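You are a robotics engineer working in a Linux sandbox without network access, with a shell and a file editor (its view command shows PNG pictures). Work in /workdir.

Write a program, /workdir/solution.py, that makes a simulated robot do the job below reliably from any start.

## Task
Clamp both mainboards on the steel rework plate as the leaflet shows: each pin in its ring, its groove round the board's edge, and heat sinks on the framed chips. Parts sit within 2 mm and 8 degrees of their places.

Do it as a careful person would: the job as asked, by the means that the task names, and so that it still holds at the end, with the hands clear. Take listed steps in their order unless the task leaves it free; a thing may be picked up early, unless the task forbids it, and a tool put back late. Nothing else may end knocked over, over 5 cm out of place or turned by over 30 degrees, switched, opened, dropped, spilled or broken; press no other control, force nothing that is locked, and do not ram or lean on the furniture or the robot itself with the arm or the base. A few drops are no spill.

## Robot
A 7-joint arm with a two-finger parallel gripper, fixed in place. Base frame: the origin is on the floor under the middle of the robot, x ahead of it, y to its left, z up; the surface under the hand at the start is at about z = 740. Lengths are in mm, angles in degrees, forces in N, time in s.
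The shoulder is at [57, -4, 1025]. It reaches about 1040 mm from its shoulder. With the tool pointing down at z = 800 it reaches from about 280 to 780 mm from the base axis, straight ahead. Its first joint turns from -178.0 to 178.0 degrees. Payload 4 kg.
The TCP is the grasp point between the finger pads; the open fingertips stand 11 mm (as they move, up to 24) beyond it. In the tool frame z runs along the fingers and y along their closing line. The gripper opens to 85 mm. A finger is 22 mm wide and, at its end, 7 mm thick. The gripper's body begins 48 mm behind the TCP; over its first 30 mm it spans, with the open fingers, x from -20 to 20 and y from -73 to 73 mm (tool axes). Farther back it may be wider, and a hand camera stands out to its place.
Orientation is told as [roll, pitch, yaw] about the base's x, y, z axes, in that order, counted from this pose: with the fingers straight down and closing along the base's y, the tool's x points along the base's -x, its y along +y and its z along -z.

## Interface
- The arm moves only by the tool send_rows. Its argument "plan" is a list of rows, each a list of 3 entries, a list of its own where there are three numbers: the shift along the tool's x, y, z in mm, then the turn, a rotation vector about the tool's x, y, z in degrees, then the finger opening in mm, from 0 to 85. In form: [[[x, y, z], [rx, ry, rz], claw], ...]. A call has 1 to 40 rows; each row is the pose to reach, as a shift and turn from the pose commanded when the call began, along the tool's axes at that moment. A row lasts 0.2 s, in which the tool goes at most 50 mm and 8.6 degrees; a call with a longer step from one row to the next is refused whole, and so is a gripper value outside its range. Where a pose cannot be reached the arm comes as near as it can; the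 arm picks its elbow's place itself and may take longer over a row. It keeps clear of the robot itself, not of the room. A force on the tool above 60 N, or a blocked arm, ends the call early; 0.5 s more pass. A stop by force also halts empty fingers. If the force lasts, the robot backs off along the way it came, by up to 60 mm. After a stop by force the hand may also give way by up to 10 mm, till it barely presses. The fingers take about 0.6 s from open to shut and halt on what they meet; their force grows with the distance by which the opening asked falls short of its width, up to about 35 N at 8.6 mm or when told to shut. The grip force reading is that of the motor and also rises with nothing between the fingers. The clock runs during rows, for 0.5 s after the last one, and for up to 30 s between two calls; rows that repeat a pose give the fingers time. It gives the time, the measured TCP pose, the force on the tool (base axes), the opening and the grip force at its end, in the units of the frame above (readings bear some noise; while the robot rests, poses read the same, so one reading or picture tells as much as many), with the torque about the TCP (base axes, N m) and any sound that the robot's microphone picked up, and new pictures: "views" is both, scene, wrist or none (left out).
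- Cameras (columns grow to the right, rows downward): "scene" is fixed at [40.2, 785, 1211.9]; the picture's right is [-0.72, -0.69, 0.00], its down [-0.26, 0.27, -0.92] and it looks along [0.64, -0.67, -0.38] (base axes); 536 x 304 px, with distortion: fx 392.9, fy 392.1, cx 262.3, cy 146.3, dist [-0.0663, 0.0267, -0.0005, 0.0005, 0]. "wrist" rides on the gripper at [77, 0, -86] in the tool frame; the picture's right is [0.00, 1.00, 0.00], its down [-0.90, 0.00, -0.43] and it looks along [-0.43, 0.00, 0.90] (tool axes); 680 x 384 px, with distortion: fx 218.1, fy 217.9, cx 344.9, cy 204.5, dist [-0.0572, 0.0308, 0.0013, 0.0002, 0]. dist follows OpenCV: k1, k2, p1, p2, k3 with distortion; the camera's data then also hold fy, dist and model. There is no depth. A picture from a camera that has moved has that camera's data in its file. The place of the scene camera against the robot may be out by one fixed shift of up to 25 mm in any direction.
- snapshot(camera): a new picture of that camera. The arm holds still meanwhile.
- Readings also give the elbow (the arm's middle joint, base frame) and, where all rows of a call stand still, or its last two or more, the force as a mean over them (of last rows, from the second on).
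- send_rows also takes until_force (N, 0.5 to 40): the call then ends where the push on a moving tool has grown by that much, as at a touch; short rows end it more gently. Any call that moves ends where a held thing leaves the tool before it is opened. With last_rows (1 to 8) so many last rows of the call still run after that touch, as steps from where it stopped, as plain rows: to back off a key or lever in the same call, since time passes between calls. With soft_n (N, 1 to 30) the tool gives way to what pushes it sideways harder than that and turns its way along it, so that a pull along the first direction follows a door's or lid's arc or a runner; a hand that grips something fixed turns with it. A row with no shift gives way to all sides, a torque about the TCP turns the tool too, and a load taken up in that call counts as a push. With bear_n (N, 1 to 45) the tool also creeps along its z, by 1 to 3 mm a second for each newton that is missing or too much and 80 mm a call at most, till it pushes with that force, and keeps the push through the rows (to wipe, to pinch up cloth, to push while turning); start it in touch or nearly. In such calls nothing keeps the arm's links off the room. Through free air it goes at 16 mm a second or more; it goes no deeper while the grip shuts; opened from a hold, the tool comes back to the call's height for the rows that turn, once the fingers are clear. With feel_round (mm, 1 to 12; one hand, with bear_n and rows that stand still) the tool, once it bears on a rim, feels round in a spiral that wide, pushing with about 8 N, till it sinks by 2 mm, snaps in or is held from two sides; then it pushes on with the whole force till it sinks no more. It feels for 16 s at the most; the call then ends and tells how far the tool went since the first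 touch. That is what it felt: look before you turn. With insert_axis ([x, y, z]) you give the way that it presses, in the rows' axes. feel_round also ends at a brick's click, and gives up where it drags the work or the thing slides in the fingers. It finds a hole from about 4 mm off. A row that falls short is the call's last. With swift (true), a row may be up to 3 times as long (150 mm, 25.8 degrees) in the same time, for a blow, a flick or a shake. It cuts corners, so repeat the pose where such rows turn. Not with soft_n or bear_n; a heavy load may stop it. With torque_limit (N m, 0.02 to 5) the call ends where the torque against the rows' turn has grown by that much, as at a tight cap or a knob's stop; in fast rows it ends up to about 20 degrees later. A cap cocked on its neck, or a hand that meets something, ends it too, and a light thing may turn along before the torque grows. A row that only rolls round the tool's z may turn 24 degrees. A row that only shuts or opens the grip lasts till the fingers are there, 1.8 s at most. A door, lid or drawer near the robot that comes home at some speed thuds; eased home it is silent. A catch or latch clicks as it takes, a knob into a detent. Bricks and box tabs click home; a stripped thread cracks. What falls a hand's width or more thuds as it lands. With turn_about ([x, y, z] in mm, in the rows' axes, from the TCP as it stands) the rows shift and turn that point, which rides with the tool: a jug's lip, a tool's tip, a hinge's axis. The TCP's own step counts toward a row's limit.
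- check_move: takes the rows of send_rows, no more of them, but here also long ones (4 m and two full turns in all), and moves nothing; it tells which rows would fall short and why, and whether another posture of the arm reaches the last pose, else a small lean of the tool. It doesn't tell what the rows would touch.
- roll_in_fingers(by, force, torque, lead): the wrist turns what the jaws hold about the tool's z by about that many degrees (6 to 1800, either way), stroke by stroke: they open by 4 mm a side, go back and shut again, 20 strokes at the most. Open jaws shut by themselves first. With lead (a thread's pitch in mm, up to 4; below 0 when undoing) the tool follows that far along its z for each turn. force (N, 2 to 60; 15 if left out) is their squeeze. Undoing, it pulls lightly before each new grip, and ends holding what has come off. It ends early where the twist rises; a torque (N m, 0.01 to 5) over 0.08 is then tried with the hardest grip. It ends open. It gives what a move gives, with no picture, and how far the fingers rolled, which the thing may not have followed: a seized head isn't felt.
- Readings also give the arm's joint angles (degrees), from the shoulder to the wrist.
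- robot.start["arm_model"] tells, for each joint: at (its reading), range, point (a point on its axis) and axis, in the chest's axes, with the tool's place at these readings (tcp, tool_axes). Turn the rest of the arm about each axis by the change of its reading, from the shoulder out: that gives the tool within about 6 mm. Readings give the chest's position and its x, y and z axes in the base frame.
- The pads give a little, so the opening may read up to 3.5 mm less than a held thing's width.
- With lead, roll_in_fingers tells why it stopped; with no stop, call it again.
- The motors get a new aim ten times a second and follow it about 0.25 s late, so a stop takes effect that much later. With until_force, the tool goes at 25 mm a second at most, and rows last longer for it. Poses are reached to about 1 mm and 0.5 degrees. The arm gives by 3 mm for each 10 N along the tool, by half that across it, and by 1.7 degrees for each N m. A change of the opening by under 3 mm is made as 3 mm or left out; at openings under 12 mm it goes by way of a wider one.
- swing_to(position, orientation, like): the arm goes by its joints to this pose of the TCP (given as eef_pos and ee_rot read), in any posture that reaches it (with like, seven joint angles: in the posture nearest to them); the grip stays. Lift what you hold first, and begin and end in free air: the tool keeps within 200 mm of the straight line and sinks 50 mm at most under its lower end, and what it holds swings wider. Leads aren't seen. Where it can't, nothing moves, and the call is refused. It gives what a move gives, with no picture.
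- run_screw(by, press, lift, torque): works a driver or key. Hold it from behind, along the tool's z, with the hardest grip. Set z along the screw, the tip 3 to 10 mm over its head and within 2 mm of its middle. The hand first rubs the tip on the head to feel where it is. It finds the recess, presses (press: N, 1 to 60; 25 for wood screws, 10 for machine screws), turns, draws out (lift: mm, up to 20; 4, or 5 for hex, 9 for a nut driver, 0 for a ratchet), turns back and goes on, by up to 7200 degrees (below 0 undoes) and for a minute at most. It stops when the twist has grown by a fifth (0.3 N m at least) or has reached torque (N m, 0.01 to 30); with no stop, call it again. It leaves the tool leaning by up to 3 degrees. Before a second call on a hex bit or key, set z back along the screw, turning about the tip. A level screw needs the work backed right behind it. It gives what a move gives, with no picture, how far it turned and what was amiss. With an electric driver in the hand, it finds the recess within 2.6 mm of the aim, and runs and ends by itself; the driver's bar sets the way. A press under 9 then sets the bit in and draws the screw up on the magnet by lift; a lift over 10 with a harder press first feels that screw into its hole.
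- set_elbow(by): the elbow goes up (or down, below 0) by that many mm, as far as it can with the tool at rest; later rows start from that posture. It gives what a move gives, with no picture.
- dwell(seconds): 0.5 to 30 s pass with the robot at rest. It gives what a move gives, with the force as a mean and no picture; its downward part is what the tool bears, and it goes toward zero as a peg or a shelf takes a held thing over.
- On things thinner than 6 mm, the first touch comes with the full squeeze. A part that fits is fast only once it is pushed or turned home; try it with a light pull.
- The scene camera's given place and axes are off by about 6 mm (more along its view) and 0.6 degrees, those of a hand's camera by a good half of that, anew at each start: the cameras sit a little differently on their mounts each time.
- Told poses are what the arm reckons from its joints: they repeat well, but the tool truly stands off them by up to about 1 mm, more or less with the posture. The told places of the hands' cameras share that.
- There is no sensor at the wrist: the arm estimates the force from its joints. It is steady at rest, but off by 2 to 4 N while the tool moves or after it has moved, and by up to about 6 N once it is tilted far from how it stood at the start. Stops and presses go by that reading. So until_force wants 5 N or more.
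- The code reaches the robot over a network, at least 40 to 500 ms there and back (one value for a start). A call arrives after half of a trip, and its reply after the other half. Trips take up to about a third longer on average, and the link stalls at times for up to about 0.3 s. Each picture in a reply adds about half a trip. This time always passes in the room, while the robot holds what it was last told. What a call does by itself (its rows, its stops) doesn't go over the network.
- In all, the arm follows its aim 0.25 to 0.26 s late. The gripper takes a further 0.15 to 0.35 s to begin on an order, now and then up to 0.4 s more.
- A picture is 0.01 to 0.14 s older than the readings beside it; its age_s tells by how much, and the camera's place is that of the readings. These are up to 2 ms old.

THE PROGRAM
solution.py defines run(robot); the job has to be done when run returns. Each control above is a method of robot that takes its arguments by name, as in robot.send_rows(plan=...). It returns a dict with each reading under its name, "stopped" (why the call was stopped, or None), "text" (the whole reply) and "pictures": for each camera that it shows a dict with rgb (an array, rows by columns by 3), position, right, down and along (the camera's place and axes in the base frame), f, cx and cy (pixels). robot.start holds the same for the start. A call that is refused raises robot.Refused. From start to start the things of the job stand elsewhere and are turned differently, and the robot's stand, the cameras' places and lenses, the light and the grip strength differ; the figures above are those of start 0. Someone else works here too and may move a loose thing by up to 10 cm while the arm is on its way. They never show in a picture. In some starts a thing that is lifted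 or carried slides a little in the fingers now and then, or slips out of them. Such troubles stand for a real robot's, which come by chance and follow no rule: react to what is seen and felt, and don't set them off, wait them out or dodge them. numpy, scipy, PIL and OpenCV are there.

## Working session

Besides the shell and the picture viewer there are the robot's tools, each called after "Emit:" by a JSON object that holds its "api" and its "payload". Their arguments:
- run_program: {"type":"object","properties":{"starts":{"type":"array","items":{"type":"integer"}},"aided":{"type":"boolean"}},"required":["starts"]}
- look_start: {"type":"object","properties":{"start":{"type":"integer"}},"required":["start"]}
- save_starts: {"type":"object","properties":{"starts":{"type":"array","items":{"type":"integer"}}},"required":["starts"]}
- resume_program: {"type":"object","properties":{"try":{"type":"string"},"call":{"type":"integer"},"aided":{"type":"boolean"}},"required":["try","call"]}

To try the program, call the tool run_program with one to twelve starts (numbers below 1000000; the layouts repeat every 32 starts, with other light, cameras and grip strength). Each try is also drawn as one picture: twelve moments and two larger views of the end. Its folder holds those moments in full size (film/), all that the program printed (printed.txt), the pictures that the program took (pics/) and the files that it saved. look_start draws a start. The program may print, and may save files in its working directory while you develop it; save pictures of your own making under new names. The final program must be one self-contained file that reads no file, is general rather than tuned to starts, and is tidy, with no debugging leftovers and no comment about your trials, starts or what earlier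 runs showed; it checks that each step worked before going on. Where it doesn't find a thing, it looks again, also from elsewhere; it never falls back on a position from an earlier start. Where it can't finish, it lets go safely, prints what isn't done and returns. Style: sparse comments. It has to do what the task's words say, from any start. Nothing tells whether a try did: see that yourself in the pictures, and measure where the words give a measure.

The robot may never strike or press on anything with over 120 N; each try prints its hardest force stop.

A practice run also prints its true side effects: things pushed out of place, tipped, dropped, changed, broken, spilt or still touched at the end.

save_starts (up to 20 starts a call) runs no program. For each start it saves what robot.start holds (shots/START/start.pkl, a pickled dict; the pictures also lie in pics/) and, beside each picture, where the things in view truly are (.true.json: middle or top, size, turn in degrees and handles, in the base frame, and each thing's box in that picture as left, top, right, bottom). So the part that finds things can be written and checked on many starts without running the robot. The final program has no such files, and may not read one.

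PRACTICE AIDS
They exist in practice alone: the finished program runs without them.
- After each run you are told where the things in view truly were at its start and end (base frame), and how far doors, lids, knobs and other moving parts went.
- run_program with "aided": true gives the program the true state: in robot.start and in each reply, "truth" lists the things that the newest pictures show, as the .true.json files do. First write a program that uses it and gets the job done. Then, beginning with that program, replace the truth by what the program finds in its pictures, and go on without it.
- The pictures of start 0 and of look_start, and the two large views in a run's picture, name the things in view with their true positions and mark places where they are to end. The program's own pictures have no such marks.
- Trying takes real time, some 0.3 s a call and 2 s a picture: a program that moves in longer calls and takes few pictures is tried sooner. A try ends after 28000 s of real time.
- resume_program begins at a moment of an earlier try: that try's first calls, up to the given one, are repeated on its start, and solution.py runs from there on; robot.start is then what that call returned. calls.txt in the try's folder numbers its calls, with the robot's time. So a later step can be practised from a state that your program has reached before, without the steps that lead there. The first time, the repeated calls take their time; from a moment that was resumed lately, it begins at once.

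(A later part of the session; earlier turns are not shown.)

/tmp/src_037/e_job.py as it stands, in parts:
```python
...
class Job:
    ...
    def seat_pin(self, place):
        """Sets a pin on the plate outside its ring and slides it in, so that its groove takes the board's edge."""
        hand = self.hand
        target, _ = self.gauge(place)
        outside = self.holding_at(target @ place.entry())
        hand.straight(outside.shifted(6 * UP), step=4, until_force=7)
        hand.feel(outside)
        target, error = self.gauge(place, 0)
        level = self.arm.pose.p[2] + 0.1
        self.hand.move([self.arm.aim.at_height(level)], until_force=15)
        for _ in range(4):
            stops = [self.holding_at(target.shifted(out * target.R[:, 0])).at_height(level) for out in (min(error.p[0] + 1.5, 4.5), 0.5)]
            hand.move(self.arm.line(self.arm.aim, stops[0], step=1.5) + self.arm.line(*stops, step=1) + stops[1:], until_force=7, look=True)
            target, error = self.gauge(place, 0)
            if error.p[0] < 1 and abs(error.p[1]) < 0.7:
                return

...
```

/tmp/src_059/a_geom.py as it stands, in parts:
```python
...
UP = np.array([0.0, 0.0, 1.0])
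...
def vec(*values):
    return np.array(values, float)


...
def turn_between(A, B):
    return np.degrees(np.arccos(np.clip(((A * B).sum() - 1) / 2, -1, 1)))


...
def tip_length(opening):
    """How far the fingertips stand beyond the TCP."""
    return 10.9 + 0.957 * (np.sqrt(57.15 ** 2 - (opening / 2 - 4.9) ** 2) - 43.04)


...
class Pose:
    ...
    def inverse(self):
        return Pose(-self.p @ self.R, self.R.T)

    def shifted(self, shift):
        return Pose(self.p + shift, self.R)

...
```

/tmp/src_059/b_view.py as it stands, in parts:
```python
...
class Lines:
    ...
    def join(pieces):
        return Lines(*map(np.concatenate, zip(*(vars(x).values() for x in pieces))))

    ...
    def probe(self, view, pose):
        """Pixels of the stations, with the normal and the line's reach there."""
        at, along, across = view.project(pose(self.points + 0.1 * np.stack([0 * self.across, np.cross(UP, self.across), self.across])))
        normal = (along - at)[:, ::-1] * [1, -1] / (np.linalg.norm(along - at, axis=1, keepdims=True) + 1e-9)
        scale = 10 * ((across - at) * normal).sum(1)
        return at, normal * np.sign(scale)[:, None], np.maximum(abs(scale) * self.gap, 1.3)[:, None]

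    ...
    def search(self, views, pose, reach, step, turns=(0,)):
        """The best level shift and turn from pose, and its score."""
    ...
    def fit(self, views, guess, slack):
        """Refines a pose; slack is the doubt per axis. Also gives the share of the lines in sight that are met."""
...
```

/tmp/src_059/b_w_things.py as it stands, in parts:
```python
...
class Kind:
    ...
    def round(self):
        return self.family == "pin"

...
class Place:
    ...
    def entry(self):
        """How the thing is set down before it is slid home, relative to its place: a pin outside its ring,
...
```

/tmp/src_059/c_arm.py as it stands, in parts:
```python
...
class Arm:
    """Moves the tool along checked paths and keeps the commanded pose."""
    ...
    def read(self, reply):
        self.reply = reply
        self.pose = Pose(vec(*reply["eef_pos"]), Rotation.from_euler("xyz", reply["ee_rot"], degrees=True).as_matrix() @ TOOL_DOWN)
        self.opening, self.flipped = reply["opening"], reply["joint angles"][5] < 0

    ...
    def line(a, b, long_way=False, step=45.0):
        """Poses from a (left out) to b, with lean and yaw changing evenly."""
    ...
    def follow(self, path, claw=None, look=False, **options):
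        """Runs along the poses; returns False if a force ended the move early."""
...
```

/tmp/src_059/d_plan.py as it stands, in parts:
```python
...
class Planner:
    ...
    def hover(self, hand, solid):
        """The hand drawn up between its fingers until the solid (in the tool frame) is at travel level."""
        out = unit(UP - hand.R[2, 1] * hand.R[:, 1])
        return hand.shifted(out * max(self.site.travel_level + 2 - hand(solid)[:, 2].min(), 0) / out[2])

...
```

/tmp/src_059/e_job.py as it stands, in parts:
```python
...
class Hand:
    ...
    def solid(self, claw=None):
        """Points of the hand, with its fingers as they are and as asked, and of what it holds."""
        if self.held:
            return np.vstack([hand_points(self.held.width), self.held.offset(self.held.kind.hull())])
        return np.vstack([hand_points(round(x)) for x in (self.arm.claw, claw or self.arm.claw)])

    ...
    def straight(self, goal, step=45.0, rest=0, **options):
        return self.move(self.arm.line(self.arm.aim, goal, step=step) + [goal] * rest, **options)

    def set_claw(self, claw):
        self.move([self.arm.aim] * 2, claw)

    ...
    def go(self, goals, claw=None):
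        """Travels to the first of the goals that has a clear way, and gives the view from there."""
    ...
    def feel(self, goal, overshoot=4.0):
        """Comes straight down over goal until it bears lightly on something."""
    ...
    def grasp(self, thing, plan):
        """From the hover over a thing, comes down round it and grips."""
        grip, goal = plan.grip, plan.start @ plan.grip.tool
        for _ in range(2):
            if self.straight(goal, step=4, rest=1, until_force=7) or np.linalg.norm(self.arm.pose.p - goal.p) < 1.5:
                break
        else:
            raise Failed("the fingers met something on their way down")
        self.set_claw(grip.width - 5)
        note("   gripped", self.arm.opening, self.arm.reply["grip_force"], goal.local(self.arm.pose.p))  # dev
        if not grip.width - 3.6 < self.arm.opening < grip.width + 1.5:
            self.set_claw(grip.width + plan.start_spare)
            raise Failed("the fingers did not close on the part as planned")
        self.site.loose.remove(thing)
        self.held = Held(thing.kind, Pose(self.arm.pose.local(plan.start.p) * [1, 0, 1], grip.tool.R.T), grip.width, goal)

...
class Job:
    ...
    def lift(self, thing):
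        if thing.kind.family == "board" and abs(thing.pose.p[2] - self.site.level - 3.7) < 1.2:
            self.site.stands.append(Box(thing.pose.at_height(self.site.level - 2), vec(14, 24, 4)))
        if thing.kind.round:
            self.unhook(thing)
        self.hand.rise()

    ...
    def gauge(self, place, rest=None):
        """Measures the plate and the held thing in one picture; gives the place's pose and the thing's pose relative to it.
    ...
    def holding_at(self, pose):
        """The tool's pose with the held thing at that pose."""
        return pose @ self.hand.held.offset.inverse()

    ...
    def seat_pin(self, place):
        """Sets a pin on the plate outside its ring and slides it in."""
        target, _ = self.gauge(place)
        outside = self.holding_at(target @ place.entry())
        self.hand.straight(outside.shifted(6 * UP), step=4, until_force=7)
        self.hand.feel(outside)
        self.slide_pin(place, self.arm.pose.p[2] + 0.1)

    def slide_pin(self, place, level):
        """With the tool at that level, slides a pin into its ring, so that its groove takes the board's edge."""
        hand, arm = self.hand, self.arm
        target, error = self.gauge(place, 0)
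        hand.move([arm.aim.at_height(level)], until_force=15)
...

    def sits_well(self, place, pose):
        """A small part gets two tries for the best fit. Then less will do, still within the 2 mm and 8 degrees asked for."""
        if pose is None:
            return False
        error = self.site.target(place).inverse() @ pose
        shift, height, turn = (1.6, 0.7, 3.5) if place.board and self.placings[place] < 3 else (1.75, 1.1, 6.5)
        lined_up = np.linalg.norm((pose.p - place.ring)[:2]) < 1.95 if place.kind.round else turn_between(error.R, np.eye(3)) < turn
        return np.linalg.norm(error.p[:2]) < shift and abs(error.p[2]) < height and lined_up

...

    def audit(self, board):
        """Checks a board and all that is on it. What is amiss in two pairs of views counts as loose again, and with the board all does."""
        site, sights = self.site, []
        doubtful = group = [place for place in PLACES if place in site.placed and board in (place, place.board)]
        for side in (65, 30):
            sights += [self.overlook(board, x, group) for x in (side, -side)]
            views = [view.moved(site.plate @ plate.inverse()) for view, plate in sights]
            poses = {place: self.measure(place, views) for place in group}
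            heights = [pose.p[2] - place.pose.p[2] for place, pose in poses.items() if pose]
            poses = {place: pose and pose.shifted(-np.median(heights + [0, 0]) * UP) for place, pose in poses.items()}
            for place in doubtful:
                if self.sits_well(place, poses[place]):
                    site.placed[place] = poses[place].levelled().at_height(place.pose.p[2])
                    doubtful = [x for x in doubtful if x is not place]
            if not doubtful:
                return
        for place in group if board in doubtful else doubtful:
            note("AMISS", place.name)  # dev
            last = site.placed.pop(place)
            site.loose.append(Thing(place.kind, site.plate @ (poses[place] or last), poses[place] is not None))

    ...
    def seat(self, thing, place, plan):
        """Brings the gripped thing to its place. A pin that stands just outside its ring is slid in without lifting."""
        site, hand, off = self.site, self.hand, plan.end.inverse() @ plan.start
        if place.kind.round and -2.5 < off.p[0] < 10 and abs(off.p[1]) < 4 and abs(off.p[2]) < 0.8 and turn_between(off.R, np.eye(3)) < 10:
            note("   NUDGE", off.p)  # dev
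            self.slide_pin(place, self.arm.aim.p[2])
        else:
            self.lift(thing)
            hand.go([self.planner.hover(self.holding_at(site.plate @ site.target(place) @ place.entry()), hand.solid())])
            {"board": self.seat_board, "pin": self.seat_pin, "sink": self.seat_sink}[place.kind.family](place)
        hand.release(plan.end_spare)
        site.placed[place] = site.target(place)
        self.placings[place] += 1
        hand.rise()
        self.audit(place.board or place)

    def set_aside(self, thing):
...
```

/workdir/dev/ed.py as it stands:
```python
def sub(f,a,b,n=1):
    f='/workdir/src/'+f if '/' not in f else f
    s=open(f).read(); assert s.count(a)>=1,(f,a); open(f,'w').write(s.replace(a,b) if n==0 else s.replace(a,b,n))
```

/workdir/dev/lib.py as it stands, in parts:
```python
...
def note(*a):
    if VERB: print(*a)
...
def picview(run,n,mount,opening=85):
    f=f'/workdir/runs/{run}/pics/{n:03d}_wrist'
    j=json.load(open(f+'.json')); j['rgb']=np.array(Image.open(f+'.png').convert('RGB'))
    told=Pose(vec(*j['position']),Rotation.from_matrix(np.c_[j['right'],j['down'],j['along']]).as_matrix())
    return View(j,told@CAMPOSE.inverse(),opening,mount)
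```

```bash
cd /workdir; cat > /tmp/g.py <<'E'
exec(open('/workdir/dev/lib.py').read())
for n in (417,420):
    h=picview('059_start165',n,np.zeros(6)).hand; print(h.p,h.R.tolist())
E
python3 /tmp/g.py; cat dev/build.py; cat > /tmp/probe.py <<'E'
def run(robot):
    arm = Arm(robot); arm.claw = round(arm.opening); first = {}
    def show(tag):
        arm.follow([arm.aim], look=True); out = []
        for t in arm.reply["truth"]:
            if not any(k in t["name"] for k in ("pin", "donor", "plate", "sink")): continue
            c = vec(*t["centre"])
            key = min(first, key=lambda k: np.linalg.norm(first[k][0] - c) + 99 * (k[0] != t["name"]), default=None)
            if key is None or key[0] != t["name"] or np.linalg.norm(first[key][0] - c) > 12:
                first[(t["name"], len(first))] = (c, t["tilt"]); out.append("NEW %s %s t%.1f y%.1f" % (t["name"][:7], c, t["tilt"], t["yaw"])); continue
            if np.linalg.norm(first[key][0] - c) > 0.15 or abs(first[key][1] - t["tilt"]) > 0.2:
                out.append("%s%d %s t%.1f" % (t["name"][:5], key[1], (c - first[key][0]).round(1), t["tilt"]))
            first[key] = (c, t["tilt"])
        print(tag, "tip", arm.pose([0, 0, tip_length(arm.opening)]).round(1), arm.opening, arm.reply["force"], "; ".join(out))
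    show("start")
    goal = Pose(vec(GOAL), arm.aim.R)
    arm.follow(arm.line(arm.aim, goal, step=4) + [goal], until_force=7); show("down")
    arm.follow([arm.aim] * 2, 10); show("shut")
    print(" " * 3000)
E
```

```text
[623.44 -45.66 804.44] [[0.9961394087476461, 0.02053752817898178, 0.08534921368230547], [0.02040291664929446, -0.9997888387727188, 0.002449256560799929], [0.08538149291323183, -0.0006984280895036278, -0.9963480882031699]]
[624.01 -45.81 785.86] [[0.9954490866132095, 0.017431588198206945, 0.09368700920519953], [0.016565453179481115, -0.9998126272063949, 0.010014801026745089], [0.09384402869594548, -0.008417256770172106, -0.9955513286951004]]
import glob,sys
src=''.join(open(f).read() for f in sorted(glob.glob('/workdir/src/*.py')))
if sys.argv[1:]==['final']:
    src=''.join(l for l in src.splitlines(True) if not l.rstrip().endswith('# dev'))
else:
    src+=open('/workdir/dev/devhead.py').read()
    for f in sys.argv[1:]: src+='\n\n'+open(f).read()
compile(src,'solution.py','exec')
open('/workdir/solution.py','w').write(src); print(len(src.splitlines()),'lines')
```

```bash
cd /workdir; sed 's/GOAL/623.45, -45.66, 785.7/' /tmp/probe.py > /tmp/probe1.py; python3 dev/build.py /tmp/probe1.py
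```

```text
1845 lines
```

Emit:
{"api": "resume_program", "payload": {"try": "059_start165", "call": 370, "aided": true}}

```text
start 165: the program ran to its end; ended at 772 s after 5 calls; force stops 0; side effects: bh pin5 is still touched; picture: runs/060_start165/film.png
truly, at the start (base frame, mm): customer mainboard middle [765.0, 185.0, 756.0], turned -90.0 degrees; donor mainboard middle [765.0, 280.0, 756.0], turned -90.0 degrees; steel rework plate middle [675.0, 15.0, 753.0], turned -90.0 degrees; red clamp pin middle [645.0, -185.0, 754.0], turned 38.0 degrees; red clamp pin middle [797.0, -65.0, 754.0], turned -107.0 degrees; blue clamp pin middle [599.0, 193.0, 754.0], turned -170.0 degrees; blue clamp pin middle [696.0, -289.0, 754.0], turned -65.0 degrees; yellow clamp pin middle [711.0, -239.0, 754.0], turned -178.0 degrees; red clamp pin middle [543.0, -204.0, 754.0], turned 116.0 degrees; red clamp pin middle [763.0, -149.0, 754.0], turned 176.0 degrees; blue clamp pin middle [778.0, -97.0, 754.0], turned 40.0 degrees; blue clamp pin middle [576.0, -230.0, 754.0], turned -13.0 degrees; large heat sink middle [698.0, 173.0, 751.0], turned 178.0 degrees; small heat sink middle [528.0, 75.0, 745.0], turned -82.0 degrees; large heat sink middle [661.0, 348.0, 751.0], turned 15.0 degrees; small heat sink middle [584.0, 85.0, 751.0], turned 1.0 degrees
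truly, at the end (base frame, mm): customer mainboard middle [665.0, 62.0, 758.0], turned -90.0 degrees; donor mainboard middle [664.0, -51.0, 758.0], turned -91.0 degrees; steel rework plate middle [664.0, 6.0, 753.0], turned -90.0 degrees; red clamp pin middle [704.0, -57.0, 760.0], turned 44.0 degrees; red clamp pin middle [704.0, 66.0, 760.0], turned -91.0 degrees; blue clamp pin middle [648.0, 34.0, 760.0], turned 100.0 degrees; blue clamp pin middle [664.0, -23.0, 760.0], turned 24.0 degrees; yellow clamp pin middle [681.0, 33.0, 760.0], turned -156.0 degrees; red clamp pin middle [624.0, -45.0, 760.0], turned 135.0 degrees; red clamp pin middle [625.0, 58.0, 760.0], turned -134.0 degrees; blue clamp pin middle [667.0, 89.0, 760.0], turned 24.0 degrees; blue clamp pin middle [670.0, -78.0, 760.0], turned 137.0 degrees; large heat sink middle [680.0, 68.0, 763.0], turned 89.0 degrees; small heat sink middle [684.0, -59.0, 763.0], turned -91.0 degrees; large heat sink middle [648.0, -54.0, 763.0], turned 89.0 degrees; small heat sink middle [645.0, 54.0, 763.0], turned -91.0 degrees
```

```bash
cd /workdir; grep -v "^ *$" runs/060_start165/printed.txt | cut -c1-900
```

```text
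start tip [625.8 -45.2 781. ] 27.2 [-0.3, 0.1, -0.3] NEW donor m [667. -50. 758.] t0.0 y-90.0; NEW steel r [667.   7. 753.] t0.0 y-90.0; NEW red cla [707. -56. 760.] t0.0 y45.0; NEW red cla [706.  68. 760.] t0.0 y-90.0; NEW blue cl [650.  35. 760.] t0.0 y101.0; NEW blue cl [667. -22. 760.] t0.0 y25.0; NEW yellow  [683.  34. 760.] t0.0 y-155.0; NEW red cla [624. -44. 760.] t0.0 y135.0; NEW red cla [627.  58. 760.] t0.0 y-134.0; NEW blue cl [669.  90. 760.] t0.0 y25.0; NEW blue cl [673. -77. 760.] t0.0 y137.0; NEW large h [682.  69. 763.] t0.0 y91.0; NEW small h [687. -58. 763.] t0.0 y-90.0; NEW large h [650. -53. 763.] t0.0 y90.0; NEW small h [647.  54. 763.] t0.0 y-89.0
down tip [625.8 -45.9 762.2] 27.2 [-0.5, -0.2, 1.3] 
shut tip [625.4 -45.5 762.1] 14.8 [-0.2, 0.2, 2.6] donor0 [-3. -1.  0.] t0.0; steel1 [-3. -1.  0.] t0.0; red c2 [-3. -1.  0.] t0.0; red c3 [-2. -2.  0.] t0.0; blue 4 [-2. -1.  0.] t0.0; blue 5 [-3. -1.  0.] t0.0; yello6 [-2. -1.  0.] t0.0; red c7 [ 0. -1.  0.] t0.0; red c8 [-2.  0.  0.] t0.0; blue 9 [-2. -1.  0.] t0.0; blue 10 [-3. -1.  0.] t0.0; large11 [-2. -1.  0.] t0.0; small12 [-3. -1.  0.] t0.0; large13 [-2. -1.  0.] t0.0; small14 [-2.  0.  0.] t0.0
```

```bash
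cd /workdir; python3 - <<'E'
s=open('/tmp/probe.py').read()
s=s.replace('"pin", "donor", "plate", "sink"','"red", "donor", "plate", "large"').replace('''out.append("NEW %s %s t%.1f y%.1f" % (t["name"][:7], c, t["tilt"], t["yaw"])); ''','')
open('/tmp/probe_head.py','w').write(s.split('    goal = ')[0])
open('/tmp/probe1.py','w').write(s.split('    goal = ')[0]+'''
    goal = Pose(vec(623.45, -45.66, 785.7), arm.aim.R)
    arm.follow(arm.line(arm.aim, goal, step=4) + [goal], until_force=7); show("down")
    for c in (20, 17, 14, 10, 27, 10, 27, 10, 27):
        arm.follow([arm.aim] * 2, c); show("claw %d" % c); show("  wait")
    print(" " * 3000)
''')
E
python3 dev/build.py /tmp/probe1.py
```

```text
1847 lines
```

Emit:
{"api": "resume_program", "payload": {"try": "059_start165", "call": 370, "aided": true}}

```text
start 165: the program ran to its end; ended at 800 s after 30 calls; force stops 0; side effects: none; picture: runs/061_start165/film.png
truly, at the start (base frame, mm): customer mainboard middle [765.0, 185.0, 756.0], turned -90.0 degrees; donor mainboard middle [765.0, 280.0, 756.0], turned -90.0 degrees; steel rework plate middle [675.0, 15.0, 753.0], turned -90.0 degrees; red clamp pin middle [645.0, -185.0, 754.0], turned 38.0 degrees; red clamp pin middle [797.0, -65.0, 754.0], turned -107.0 degrees; blue clamp pin middle [599.0, 193.0, 754.0], turned -170.0 degrees; blue clamp pin middle [696.0, -289.0, 754.0], turned -65.0 degrees; yellow clamp pin middle [711.0, -239.0, 754.0], turned -178.0 degrees; red clamp pin middle [543.0, -204.0, 754.0], turned 116.0 degrees; red clamp pin middle [763.0, -149.0, 754.0], turned 176.0 degrees; blue clamp pin middle [778.0, -97.0, 754.0], turned 40.0 degrees; blue clamp pin middle [576.0, -230.0, 754.0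], turned -13.0 degrees; large heat sink middle [698.0, 173.0, 751.0], turned 178.0 degrees; small heat sink middle [528.0, 75.0, 745.0], turned -82.0 degrees; large heat sink middle [661.0, 348.0, 751.0], turned 15.0 degrees; small heat sink middle [584.0, 85.0, 751.0], turned 1.0 degrees
truly, at the end (base frame, mm): customer mainboard middle [666.0, 63.0, 758.0], turned -89.0 degrees; donor mainboard middle [667.0, -50.0, 758.0], turned -90.0 degrees; steel rework plate middle [667.0, 6.0, 753.0], turned -90.0 degrees; red clamp pin middle [707.0, -56.0, 760.0], turned 45.0 degrees; red clamp pin middle [706.0, 68.0, 760.0], turned -90.0 degrees; blue clamp pin middle [650.0, 34.0, 760.0], turned 101.0 degrees; blue clamp pin middle [667.0, -22.0, 760.0], turned 25.0 degrees; yellow clamp pin middle [683.0, 34.0, 760.0], turned -155.0 degrees; red clamp pin middle [624.0, -46.0, 760.0], turned 135.0 degrees; red clamp pin middle [627.0, 58.0, 760.0], turned -134.0 degrees; blue clamp pin middle [669.0, 90.0, 760.0], turned 25.0 degrees; blue clamp pin middle [673.0, -77.0, 760.0], turned 137.0 degrees; large heat sink middle [681.0, 69.0, 763.0], turned 91.0 degrees; small heat sink middle [687.0, -58.0, 763.0], turned -90.0 degrees; large heat sink middle [650.0, -53.0, 763.0], turned 90.0 degrees; small heat sink middle [647.0, 54.0, 763.0], turned -89.0 degrees
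```

```bash
cd /workdir; grep -v "^ *$" runs/061_start165/printed.txt | cut -c1-300
```

```text
start tip [625.8 -45.2 781. ] 27.2 [-0.3, 0.1, -0.3] 
down tip [625.8 -45.9 762.2] 27.2 [-0.5, -0.2, 1.3] 
claw 20 tip [625.8 -45.9 761.8] 20.0 [-0.6, -0.2, 1.1] 
  wait tip [625.8 -45.9 761.8] 20.0 [-0.6, -0.2, 1.2] 
claw 17 tip [625.8 -45.5 761.7] 17.2 [-0.5, 1.5, 1.6] 
  wait tip [625.8 -45.7 761.7] 17.2 [-0.5, 1.3, 1.4] 
claw 14 tip [625.4 -45.9 762.2] 14.8 [-0.5, -0.4, 1.5] steel1 [ 0. -1.  0.] t0.0; red c4 [ 0. -2.  0.] t0.0; large6 [-1.  0.  0.] t0.0
  wait tip [625.4 -45.9 762.2] 14.8 [-0.6, -0.4, 1.4] 
claw 10 tip [625.4 -45.9 761.9] 14.8 [-0.1, -0.3, 3.0] 
  wait tip [625.4 -45.9 761.9] 14.8 [-0.1, -0.3, 3.1] 
claw 27 tip [625.6 -45.8 762.2] 26.8 [-0.5, 0.2, 0.9] 
  wait tip [625.6 -45.8 762.1] 26.8 [-0.5, 0.2, 0.8] 
claw 10 tip [625.5 -45.8 761.5] 14.8 [-0.5, 0.1, 0.6] 
  wait tip [625.5 -45.8 761.5] 14.8 [-0.6, 0.1, 0.6] 
claw 27 tip [625.5 -45.7 762.1] 26.8 [-0.6, 0.1, 0.6] 
  wait tip [625.5 -45.7 762.1] 26.8 [-0.6, 0.1, 0.6] 
claw 10 tip [625.5 -45.8 761.5] 14.8 [-0.5, 0.0, 0.6] 
  wait tip [625.5 -45.8 761.5] 14.8 [-0.5, -0.1, 0.5] 
claw 27 tip [625.5 -45.7 762.2] 26.8 [-0.6, 0.1, 0.6] 
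  wait tip [625.5 -45.7 762.2] 26.8 [-0.6, 0.0, 0.7] 
```

```bash
cd /workdir; cat > dev/mkgrip.py <<'E'
import sys,subprocess
steps=sys.argv[1]; amp=sys.argv[2]
open('/tmp/probe1.py','w').write(open('/tmp/probe_head.py').read()+f'''
    goal = Pose(vec(623.45, -45.66, 785.7), arm.aim.R)
    arm.follow(arm.line(arm.aim, goal, step=4) + [goal], until_force=7)
    for k in range(14):
        pin = min((t for t in arm.reply.get("truth", ()) if "red" in t["name"]), key=lambda t: np.linalg.norm(vec(*t["centre"]) - goal.p), default=None)
        if k: arm.follow([goal.shifted([0, {amp} * (k % 2), 0])] * 2)
        for c in {steps}: arm.follow([arm.aim] * 2, c)
        arm.follow([arm.aim] * 2, 27); show(k)
    print(" " * 3000)
''')
subprocess.run(['python3','/workdir/dev/build.py','/tmp/probe1.py'])
E
python3 dev/mkgrip.py "(10,)" 2
```

```text
1850 lines
```

Emit:
{"api": "resume_program", "payload": {"try": "059_start165", "call": 370, "aided": true}}

```text
start 165: the program ran to its end; ended at 842 s after 57 calls; force stops 0; side effects: none; picture: runs/062_start165/film.png
truly, at the start (base frame, mm): customer mainboard middle [765.0, 185.0, 756.0], turned -90.0 degrees; donor mainboard middle [765.0, 280.0, 756.0], turned -90.0 degrees; steel rework plate middle [675.0, 15.0, 753.0], turned -90.0 degrees; red clamp pin middle [645.0, -185.0, 754.0], turned 38.0 degrees; red clamp pin middle [797.0, -65.0, 754.0], turned -107.0 degrees; blue clamp pin middle [599.0, 193.0, 754.0], turned -170.0 degrees; blue clamp pin middle [696.0, -289.0, 754.0], turned -65.0 degrees; yellow clamp pin middle [711.0, -239.0, 754.0], turned -178.0 degrees; red clamp pin middle [543.0, -204.0, 754.0], turned 116.0 degrees; red clamp pin middle [763.0, -149.0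, 754.0], turned 176.0 degrees; blue clamp pin middle [778.0, -97.0, 754.0], turned 40.0 degrees; blue clamp pin middle [576.0, -230.0, 754.0], turned -13.0 degrees; large heat sink middle [698.0, 173.0, 751.0], turned 178.0 degrees; small heat sink middle [528.0, 75.0, 745.0], turned -82.0 degrees; large heat sink middle [661.0, 348.0, 751.0], turned 15.0 degrees; small heat sink middle [584.0, 85.0, 751.0], turned 1.0 degrees
truly, at the end (base frame, mm): customer mainboard middle [671.0, 92.0, 758.0], turned -92.0 degrees; donor mainboard middle [666.0, -19.0, 758.0], turned -92.0 degrees; steel rework plate middle [668.0, 37.0, 753.0], turned -92.0 degrees; red clamp pin middle [708.0, -28.0, 760.0], turned 42.0 degrees; red clamp pin middle [711.0, 96.0, 760.0], turned -93.0 degrees; blue clamp pin middle [653.0, 65.0, 760.0], turned 98.0 degrees; blue clamp pin middle [668.0, 8.0, 760.0], turned 22.0 degrees; yellow clamp pin middle [686.0, 64.0, 760.0], turned -158.0 degrees; red clamp pin middle [624.0, -43.0, 760.0], turned 137.0 degrees; red clamp pin middle [631.0, 90.0, 760.0], turned -136.0 degrees; blue clamp pin middle [674.0, 120.0, 760.0], turned 23.0 degrees; blue clamp pin middle [671.0, -50.0, 760.0], turned 135.0 degrees; large heat sink middle [686.0, 98.0, 763.0], turned 88.0 degrees; small heat sink middle [696.0, -67.0, 757.0], turned -176.0 degrees; large heat sink middle [650.0, -22.0, 763.0], turned 88.0 degrees; small heat sink middle [650.0, 85.0, 763.0], turned -92.0 degrees
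```

```bash
cd /workdir; grep -v "^ *$" runs/062_start165/printed.txt | sed 's/tip.*27\.[0-9] \[[^]]*\]//; s/tip.*26\.[0-9] \[[^]]*\]//; s/ t0.0//g' | cut -c1-200; python3 dev/mkgrip.py "(19,16,13,10)" 2
```

```text
start  
0  donor0 [0. 2. 0.]; steel1 [0. 1. 0.]; red c2 [-1.  2.  0.]; red c3 [1. 1. 0.]; red c4 [ 0. -2.  0.]; red c5 [0. 2. 0.]; large6 [0. 1. 0.]; large7 [1. 2. 0.]
1  donor0 [-2. -8.  0.]; steel1 [-4. -9.  0.]; red c2 [-1. -8.  0.]; red c3 [-5. -8.  0.]; red c4 [0. 2. 0.]; red c5 [ -4. -10.   0.]; large6 [-5. -9.  0.]; large7 [ -2. -10.   0.]
2  donor0 [0. 6. 0.]; steel1 [2. 7. 0.]; red c2 [0. 6. 0.]; red c3 [2. 6. 0.]; red c4 [ 0. -2.  0.]; red c5 [2. 8. 0.]; large6 [2. 7. 0.]; large7 [0. 7. 0.]
3  donor0 [ 0. -5.  0.]; steel1 [-2. -4.  0.]; red c2 [ 2. -5.  0.]; red c3 [-2. -4.  0.]; red c4 [1. 2. 0.]; red c5 [-2. -6.  0.]; large6 [-2. -5.  0.]; large7 [ 0. -5.  0.]
4  donor0 [0. 6. 0.]; steel1 [1. 6. 0.]; red c2 [0. 6. 0.]; red c3 [2. 6. 0.]; red c4 [ 1. -1.  0.]; red c5 [1. 7. 0.]; large6 [1. 7. 0.]; large7 [0. 6. 0.]
5  red c4 [-1.  1.  0.]; large6 [1. 0. 0.]
6  donor0 [0. 1. 0.]; steel1 [1. 0. 0.]; red c2 [1. 0. 0.]; red c4 [-1. -1.  0.]; red c5 [1. 0. 0.]; large7 [0. 1. 0.]
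7  donor0 [ 1. 10.  0.]; steel1 [ 1. 10.  0.]; red c2 [0. 9. 0.]; red c3 [3. 9. 0.]; red c4 [0. 2. 0.]; red c5 [ 2. 11.  0.]; large6 [ 3. 10.  0.]; large7 [ 1. 11.  0.]
8  donor0 [1. 5. 0.]; steel1 [2. 5. 0.]; red c2 [1. 5. 0.]; red c3 [2. 5. 0.]; red c4 [ 0. -3.  0.]; red c5 [2. 6. 0.]; large6 [1. 4. 0.]; large7 [1. 4. 0.]
9  donor0 [-2. -5.  0.]; steel1 [-3. -5.  0.]; red c2 [-2. -5.  0.]; red c3 [-3. -5.  0.]; red c4 [0. 3. 0.]; red c5 [-3. -6.  0.]; large6 [-2. -5.  0.]; large7 [-2. -5.  0.]
10  donor0 [1. 7. 0.]; steel1 [2. 7. 0.]; red c2 [2. 7. 0.]; red c3 [3. 7. 0.]; red c4 [-1. -3.  0.]; red c5 [3. 7. 0.]; large6 [2. 8. 0.]; large7 [1. 7. 0.]
11  donor0 [ 1. 11.  0.]; steel1 [ 2. 11.  0.]; red c2 [ 0. 10.  0.]; red c3 [ 3. 10.  0.]; red c4 [0. 3. 0.]; large6 [ 4. 11.  0.]
12  donor0 [1. 7. 0.]; steel1 [3. 8. 0.]; red c2 [2. 7. 0.]; red c3 [3. 7. 0.]; red c4 [ 0. -3.  0.]; red c8 [3. 8. 0.]; large6 [3. 7. 0.]; large9 [1. 8. 0.]
13  donor0 [-2. -6.  0.]; steel1 [-4. -7.  0.]; red c2 [-3. -6.  0.]; red c3 [-4. -6.  0.]; red c4 [1. 3. 0.]; red c8 [-4. -7.  0.]; large6 [-4. -7.  0.]; large9 [-2. -7.  0.]
1850 lines
```

Emit:
{"api": "resume_program", "payload": {"try": "059_start165", "call": 370, "aided": true}}

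```text
start 165: the program ran to its end; ended at 890 s after 99 calls; force stops 0; side effects: none; picture: runs/063_start165/film.png
truly, at the start (base frame, mm): customer mainboard middle [765.0, 185.0, 756.0], turned -90.0 degrees; donor mainboard middle [765.0, 280.0, 756.0], turned -90.0 degrees; steel rework plate middle [675.0, 15.0, 753.0], turned -90.0 degrees; red clamp pin middle [645.0, -185.0, 754.0], turned 38.0 degrees; red clamp pin middle [797.0, -65.0, 754.0], turned -107.0 degrees; blue clamp pin middle [599.0, 193.0, 754.0], turned -170.0 degrees; blue clamp pin middle [696.0, -289.0, 754.0], turned -65.0 degrees; yellow clamp pin middle [711.0, -239.0, 754.0], turned -178.0 degrees; red clamp pin middle [543.0, -204.0, 754.0], turned 116.0 degrees; red clamp pin middle [763.0, -149.0, 754.0], turned 176.0 degrees; blue clamp pin middle [778.0, -97.0, 754.0], turned 40.0 degrees; blue clamp pin middle [576.0, -230.0, 754.0], turned -13.0 degrees; large heat sink middle [698.0, 173.0, 751.0], turned 178.0 degrees; small heat sink middle [528.0, 75.0, 745.0], turned -82.0 degrees; large heat sink middle [661.0, 348.0, 751.0], turned 15.0 degrees; small heat sink middle [584.0, 85.0, 751.0], turned 1.0 degrees
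truly, at the end (base frame, mm): customer mainboard middle [666.0, 62.0, 758.0], turned -89.0 degrees; donor mainboard middle [666.0, -50.0, 758.0], turned -89.0 degrees; steel rework plate middle [666.0, 6.0, 753.0], turned -90.0 degrees; red clamp pin middle [706.0, -56.0, 760.0], turned 45.0 degrees; red clamp pin middle [705.0, 68.0, 760.0], turned -91.0 degrees; blue clamp pin middle [649.0, 34.0, 760.0], turned 101.0 degrees; blue clamp pin middle [666.0, -22.0, 760.0], turned 25.0 degrees; yellow clamp pin middle [682.0, 34.0, 760.0], turned -155.0 degrees; red clamp pin middle [622.0, -44.0, 760.0], turned 136.0 degrees; red clamp pin middle [626.0, 58.0, 760.0], turned -134.0 degrees; blue clamp pin middle [668.0, 90.0, 760.0], turned 25.0 degrees; blue clamp pin middle [672.0, -77.0, 760.0], turned 137.0 degrees; large heat sink middle [681.0, 69.0, 763.0], turned 91.0 degrees; small heat sink middle [687.0, -58.0, 763.0], turned -90.0 degrees; large heat sink middle [650.0, -54.0, 763.0], turned 91.0 degrees; small heat sink middle [646.0, 54.0, 763.0], turned -90.0 degrees
```

```bash
cd /workdir; grep -v "^ *$" runs/063_start165/printed.txt | sed 's/tip.*27\.[0-9] \[[^]]*\]//; s/tip.*26\.[0-9] \[[^]]*\]//; s/ t0.0//g' | cut -c1-200
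```

```text
start  
0  donor0 [0. 1. 0.]; steel1 [ 0. -1.  0.]; red c4 [ 0. -1.  0.]
1  steel1 [0. 1. 0.]; red c2 [0. 1. 0.]; red c4 [0. 1. 0.]; red c5 [0. 1. 0.]; large6 [ 0. -1.  0.]; large7 [ 1. -1.  0.]
2  donor0 [-1. -1.  0.]; steel1 [-1. -1.  0.]; red c2 [-1. -1.  0.]; red c4 [ 1. -2.  0.]; red c5 [ 0. -1.  0.]; large6 [-1.  0.  0.]; large7 [-1.  0.  0.]
3  donor0 [0. 1. 0.]; steel1 [0. 1. 0.]; red c4 [0. 3. 0.]; red c5 [-1.  0.  0.]; large7 [0. 1. 0.]
4  red c2 [0. 1. 0.]; red c4 [ 0. -3.  0.]
5  red c4 [0. 2. 0.]
6  donor0 [ 0. -1.  0.]; red c2 [ 0. -1.  0.]; red c4 [-1. -1.  0.]
7  donor0 [0. 1. 0.]; red c4 [-1.  1.  0.]; large6 [0. 1. 0.]
8  red c4 [ 0. -2.  0.]
9  donor0 [ 0. -1.  0.]; steel1 [ 0. -1.  0.]; red c3 [-1. -1.  0.]; red c4 [1. 2. 0.]; large6 [ 0. -1.  0.]
10  donor0 [0. 1. 0.]; steel1 [0. 1. 0.]; red c3 [1. 1. 0.]; red c4 [-1. -2.  0.]; large6 [0. 1. 0.]
11  red c4 [0. 2. 0.]
12  donor0 [ 0. -1.  0.]; steel1 [ 0. -1.  0.]; red c3 [-1.  0.  0.]; red c4 [-1. -1.  0.]; large7 [ 0. -1.  0.]
13  red c4 [0. 1. 0.]
```

```bash
cd /workdir; python3 - <<'E'
exec(open('dev/ed.py').read())
sub('e_job.py','''        """From the hover over a thing, comes down round it and grips."""''','''        """From the hover over a thing, comes down round it and grips, in steps: a quick finger on a pin would kick the plate."""''')
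sub('e_job.py','''        self.set_claw(grip.width - 5)
''','''        for spare in (4, 1, -2, -5):
            if spare < plan.start_spare:
                self.set_claw(grip.width + spare)
''')
sub('e_job.py','''        """Sets a pin on the plate outside its ring and slides it in."""
        target, _ = self.gauge(place)
        outside = self.holding_at(target @ place.entry())
        self.hand.straight(outside.shifted(6 * UP), step=4, until_force=7)
        self.hand.feel(outside)
        self.slide_pin(place, self.arm.pose.p[2] + 0.1)

    def slide_pin(self, place, level):
        """With the tool at that level, slides a pin into its ring, so that its groove takes the board's edge."""
        hand, arm = self.hand, self.arm
        target, error''','''        """Sets a pin on the plate outside its ring and slides it in, so that its groove takes the board's edge."""
        hand, arm = self.hand, self.arm
        target, _ = self.gauge(place)
        outside = self.holding_at(target @ place.entry())
        hand.straight(outside.shifted(6 * UP), step=4, until_force=7)
        hand.feel(outside)
        level = arm.pose.p[2] + 0.1
        target, error''')
sub('e_job.py','''        """Brings the gripped thing to its place. A pin that stands just outside its ring is slid in without lifting."""
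        site, hand, off = self.site, self.hand, plan.end.inverse() @ plan.start
        if place.kind.round and -2.5 < off.p[0] < 10 and abs(off.p[1]) < 4 and abs(off.p[2]) < 0.8 and turn_between(off.R, np.eye(3)) < 10:
            note("   NUDGE", off.p)  # dev
            self.slide_pin(place, self.arm.aim.p[2])
        else:
            self.lift(thing)
            hand.go([self.planner.hover(self.holding_at(site.plate @ site.target(place) @ place.entry()), hand.solid())])
            {"board": self.seat_board, "pin": self.seat_pin, "sink": self.seat_sink}[place.kind.family](place)
''','''        """Brings the gripped thing to its place. A small part gets up to three tries for a close fit."""
        site, hand = self.site, self.hand
        self.lift(thing)
        hand.go([self.planner.hover(self.holding_at(site.plate @ site.target(place) @ place.entry()), hand.solid())])
        {"board": self.seat_board, "pin": self.seat_pin, "sink": self.seat_sink}[place.kind.family](place)
''')
sub('e_job.py','''        self.audit(place.board or place)
''','''        self.audit(place.board or place, [place] if place.board and self.placings[place] < 3 else [])
''')
sub('e_job.py','''    def sits_well(self, place, pose):
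        """A small part gets two tries for the best fit. Then less will do, still within the 2 mm and 8 degrees asked for."""
''','''    def sits_well(self, place, pose, strict):
        """Whether a thing is within the 2 mm and 8 degrees asked for, with a margin for the doubt of measuring."""
''')
sub('e_job.py','''(1.6, 0.7, 3.5) if place.board and self.placings[place] < 3 else (1.75, 1.1, 6.5)
        lined_up = np.linalg.norm((pose.p - place.ring)[:2]) < 1.95 if place.kind.round else turn_between(error.R, np.eye(3)) < turn
''','''(1.4, 0.7, 3.5) if strict else (1.75, 1.1, 6.5)
        lined_up = place.kind.round or turn_between(error.R, np.eye(3)) < turn
''')
sub('e_job.py','def audit(self, board):','def audit(self, board, strict=()):')
sub('e_job.py','if self.sits_well(place, poses[place]):','if self.sits_well(place, poses[place], place in strict):')
E
cat > dev/fresh.py <<'E'
"""errors in the first audit after each placing, and the worst in later ones"""
import sys,glob,re,numpy as np
R={'pin':[],'sink':[],'board':[]}; L={'pin':[],'sink':[],'board':[]}
for run in sys.argv[1:]:
  for f in sorted(glob.glob(f'/workdir/runs/{run}_*/printed.txt')):
    cur=None
    for l in open(f):
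        m=re.search(r'== (.*? board)( |$)',l)
        if m: cur=re.search(r'== (.*board) ',l).group(1); continue
        m=re.search(r'audit (.*board) \[(.*?)\] \[(.*?)\] share',l)
        if m:
            e=np.array(m.group(2).split(),float); fam='pin' if 'pin' in m.group(1) else 'sink' if 'sink' in m.group(1) else 'board'
            (R if m.group(1)==cur else L)[fam].append((np.hypot(*e[:2]),abs(e[2]),np.linalg.norm(np.array(m.group(3).split(),float))))
for k in R:
    for n,x in (('fresh',R[k]),('later',L[k])):
        x=np.array(x); print(k,n,len(x),*[np.percentile(x[:,i],[50,90,97,99,100]).round(2) for i in range(3)])
E
python3 dev/fresh.py 058 052
```

```text
pin fresh 473 [0.71 1.57 3.51 4.45 7.41] [0.08 0.22 0.37 0.51 0.72] [0. 0. 0. 0. 0.]
pin later 1266 [0.76 1.31 1.79 3.53 4.49] [0.09 0.29 0.46 0.61 0.9 ] [0. 0. 0. 0. 0.]
sink fresh 146 [0.53 1.09 1.38 1.51 1.54] [0.12 0.31 0.44 0.75 0.88] [0.83 1.71 2.69 3.06 3.42]
sink later 219 [0.41 1.06 1.95 2.42 5.54] [0.13 0.39 0.62 0.75 0.89] [0.7  1.74 2.58 6.16 7.79]
board fresh 48 [0.34 0.54 0.73 0.85 0.88] [0.03 0.07 0.1  0.12 0.14] [0.3  0.45 0.52 0.58 0.63]
board later 478 [0.41 0.76 1.08 1.42 1.87] [0.07 0.23 0.36 0.49 0.64] [0.32 0.57 0.77 0.92 1.32]
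```

```bash
cd /workdir; python3 dev/fresh.py 058; python3 dev/build.py
```

```text
pin fresh 193 [0.57 1.06 1.32 1.47 1.51] [0.07 0.19 0.26 0.51 0.64] [0. 0. 0. 0. 0.]
pin later 554 [0.59 1.11 1.42 1.64 3.34] [0.09 0.3  0.5  0.65 0.77] [0. 0. 0. 0. 0.]
sink fresh 65 [0.6  1.14 1.38 1.42 1.48] [0.13 0.32 0.44 0.51 0.61] [0.84 1.63 1.93 2.18 2.23]
sink later 72 [0.39 0.74 0.88 0.91 0.97] [0.11 0.32 0.39 0.44 0.47] [0.7  1.62 2.53 2.73 2.8 ]
board fresh 24 [0.32 0.5  0.53 0.53 0.53] [0.03 0.05 0.08 0.12 0.14] [0.24 0.43 0.51 0.52 0.52]
board later 208 [0.35 0.61 0.7  0.71 0.9 ] [0.07 0.21 0.27 0.36 0.36] [0.31 0.55 0.76 0.89 1.32]
1819 lines
```

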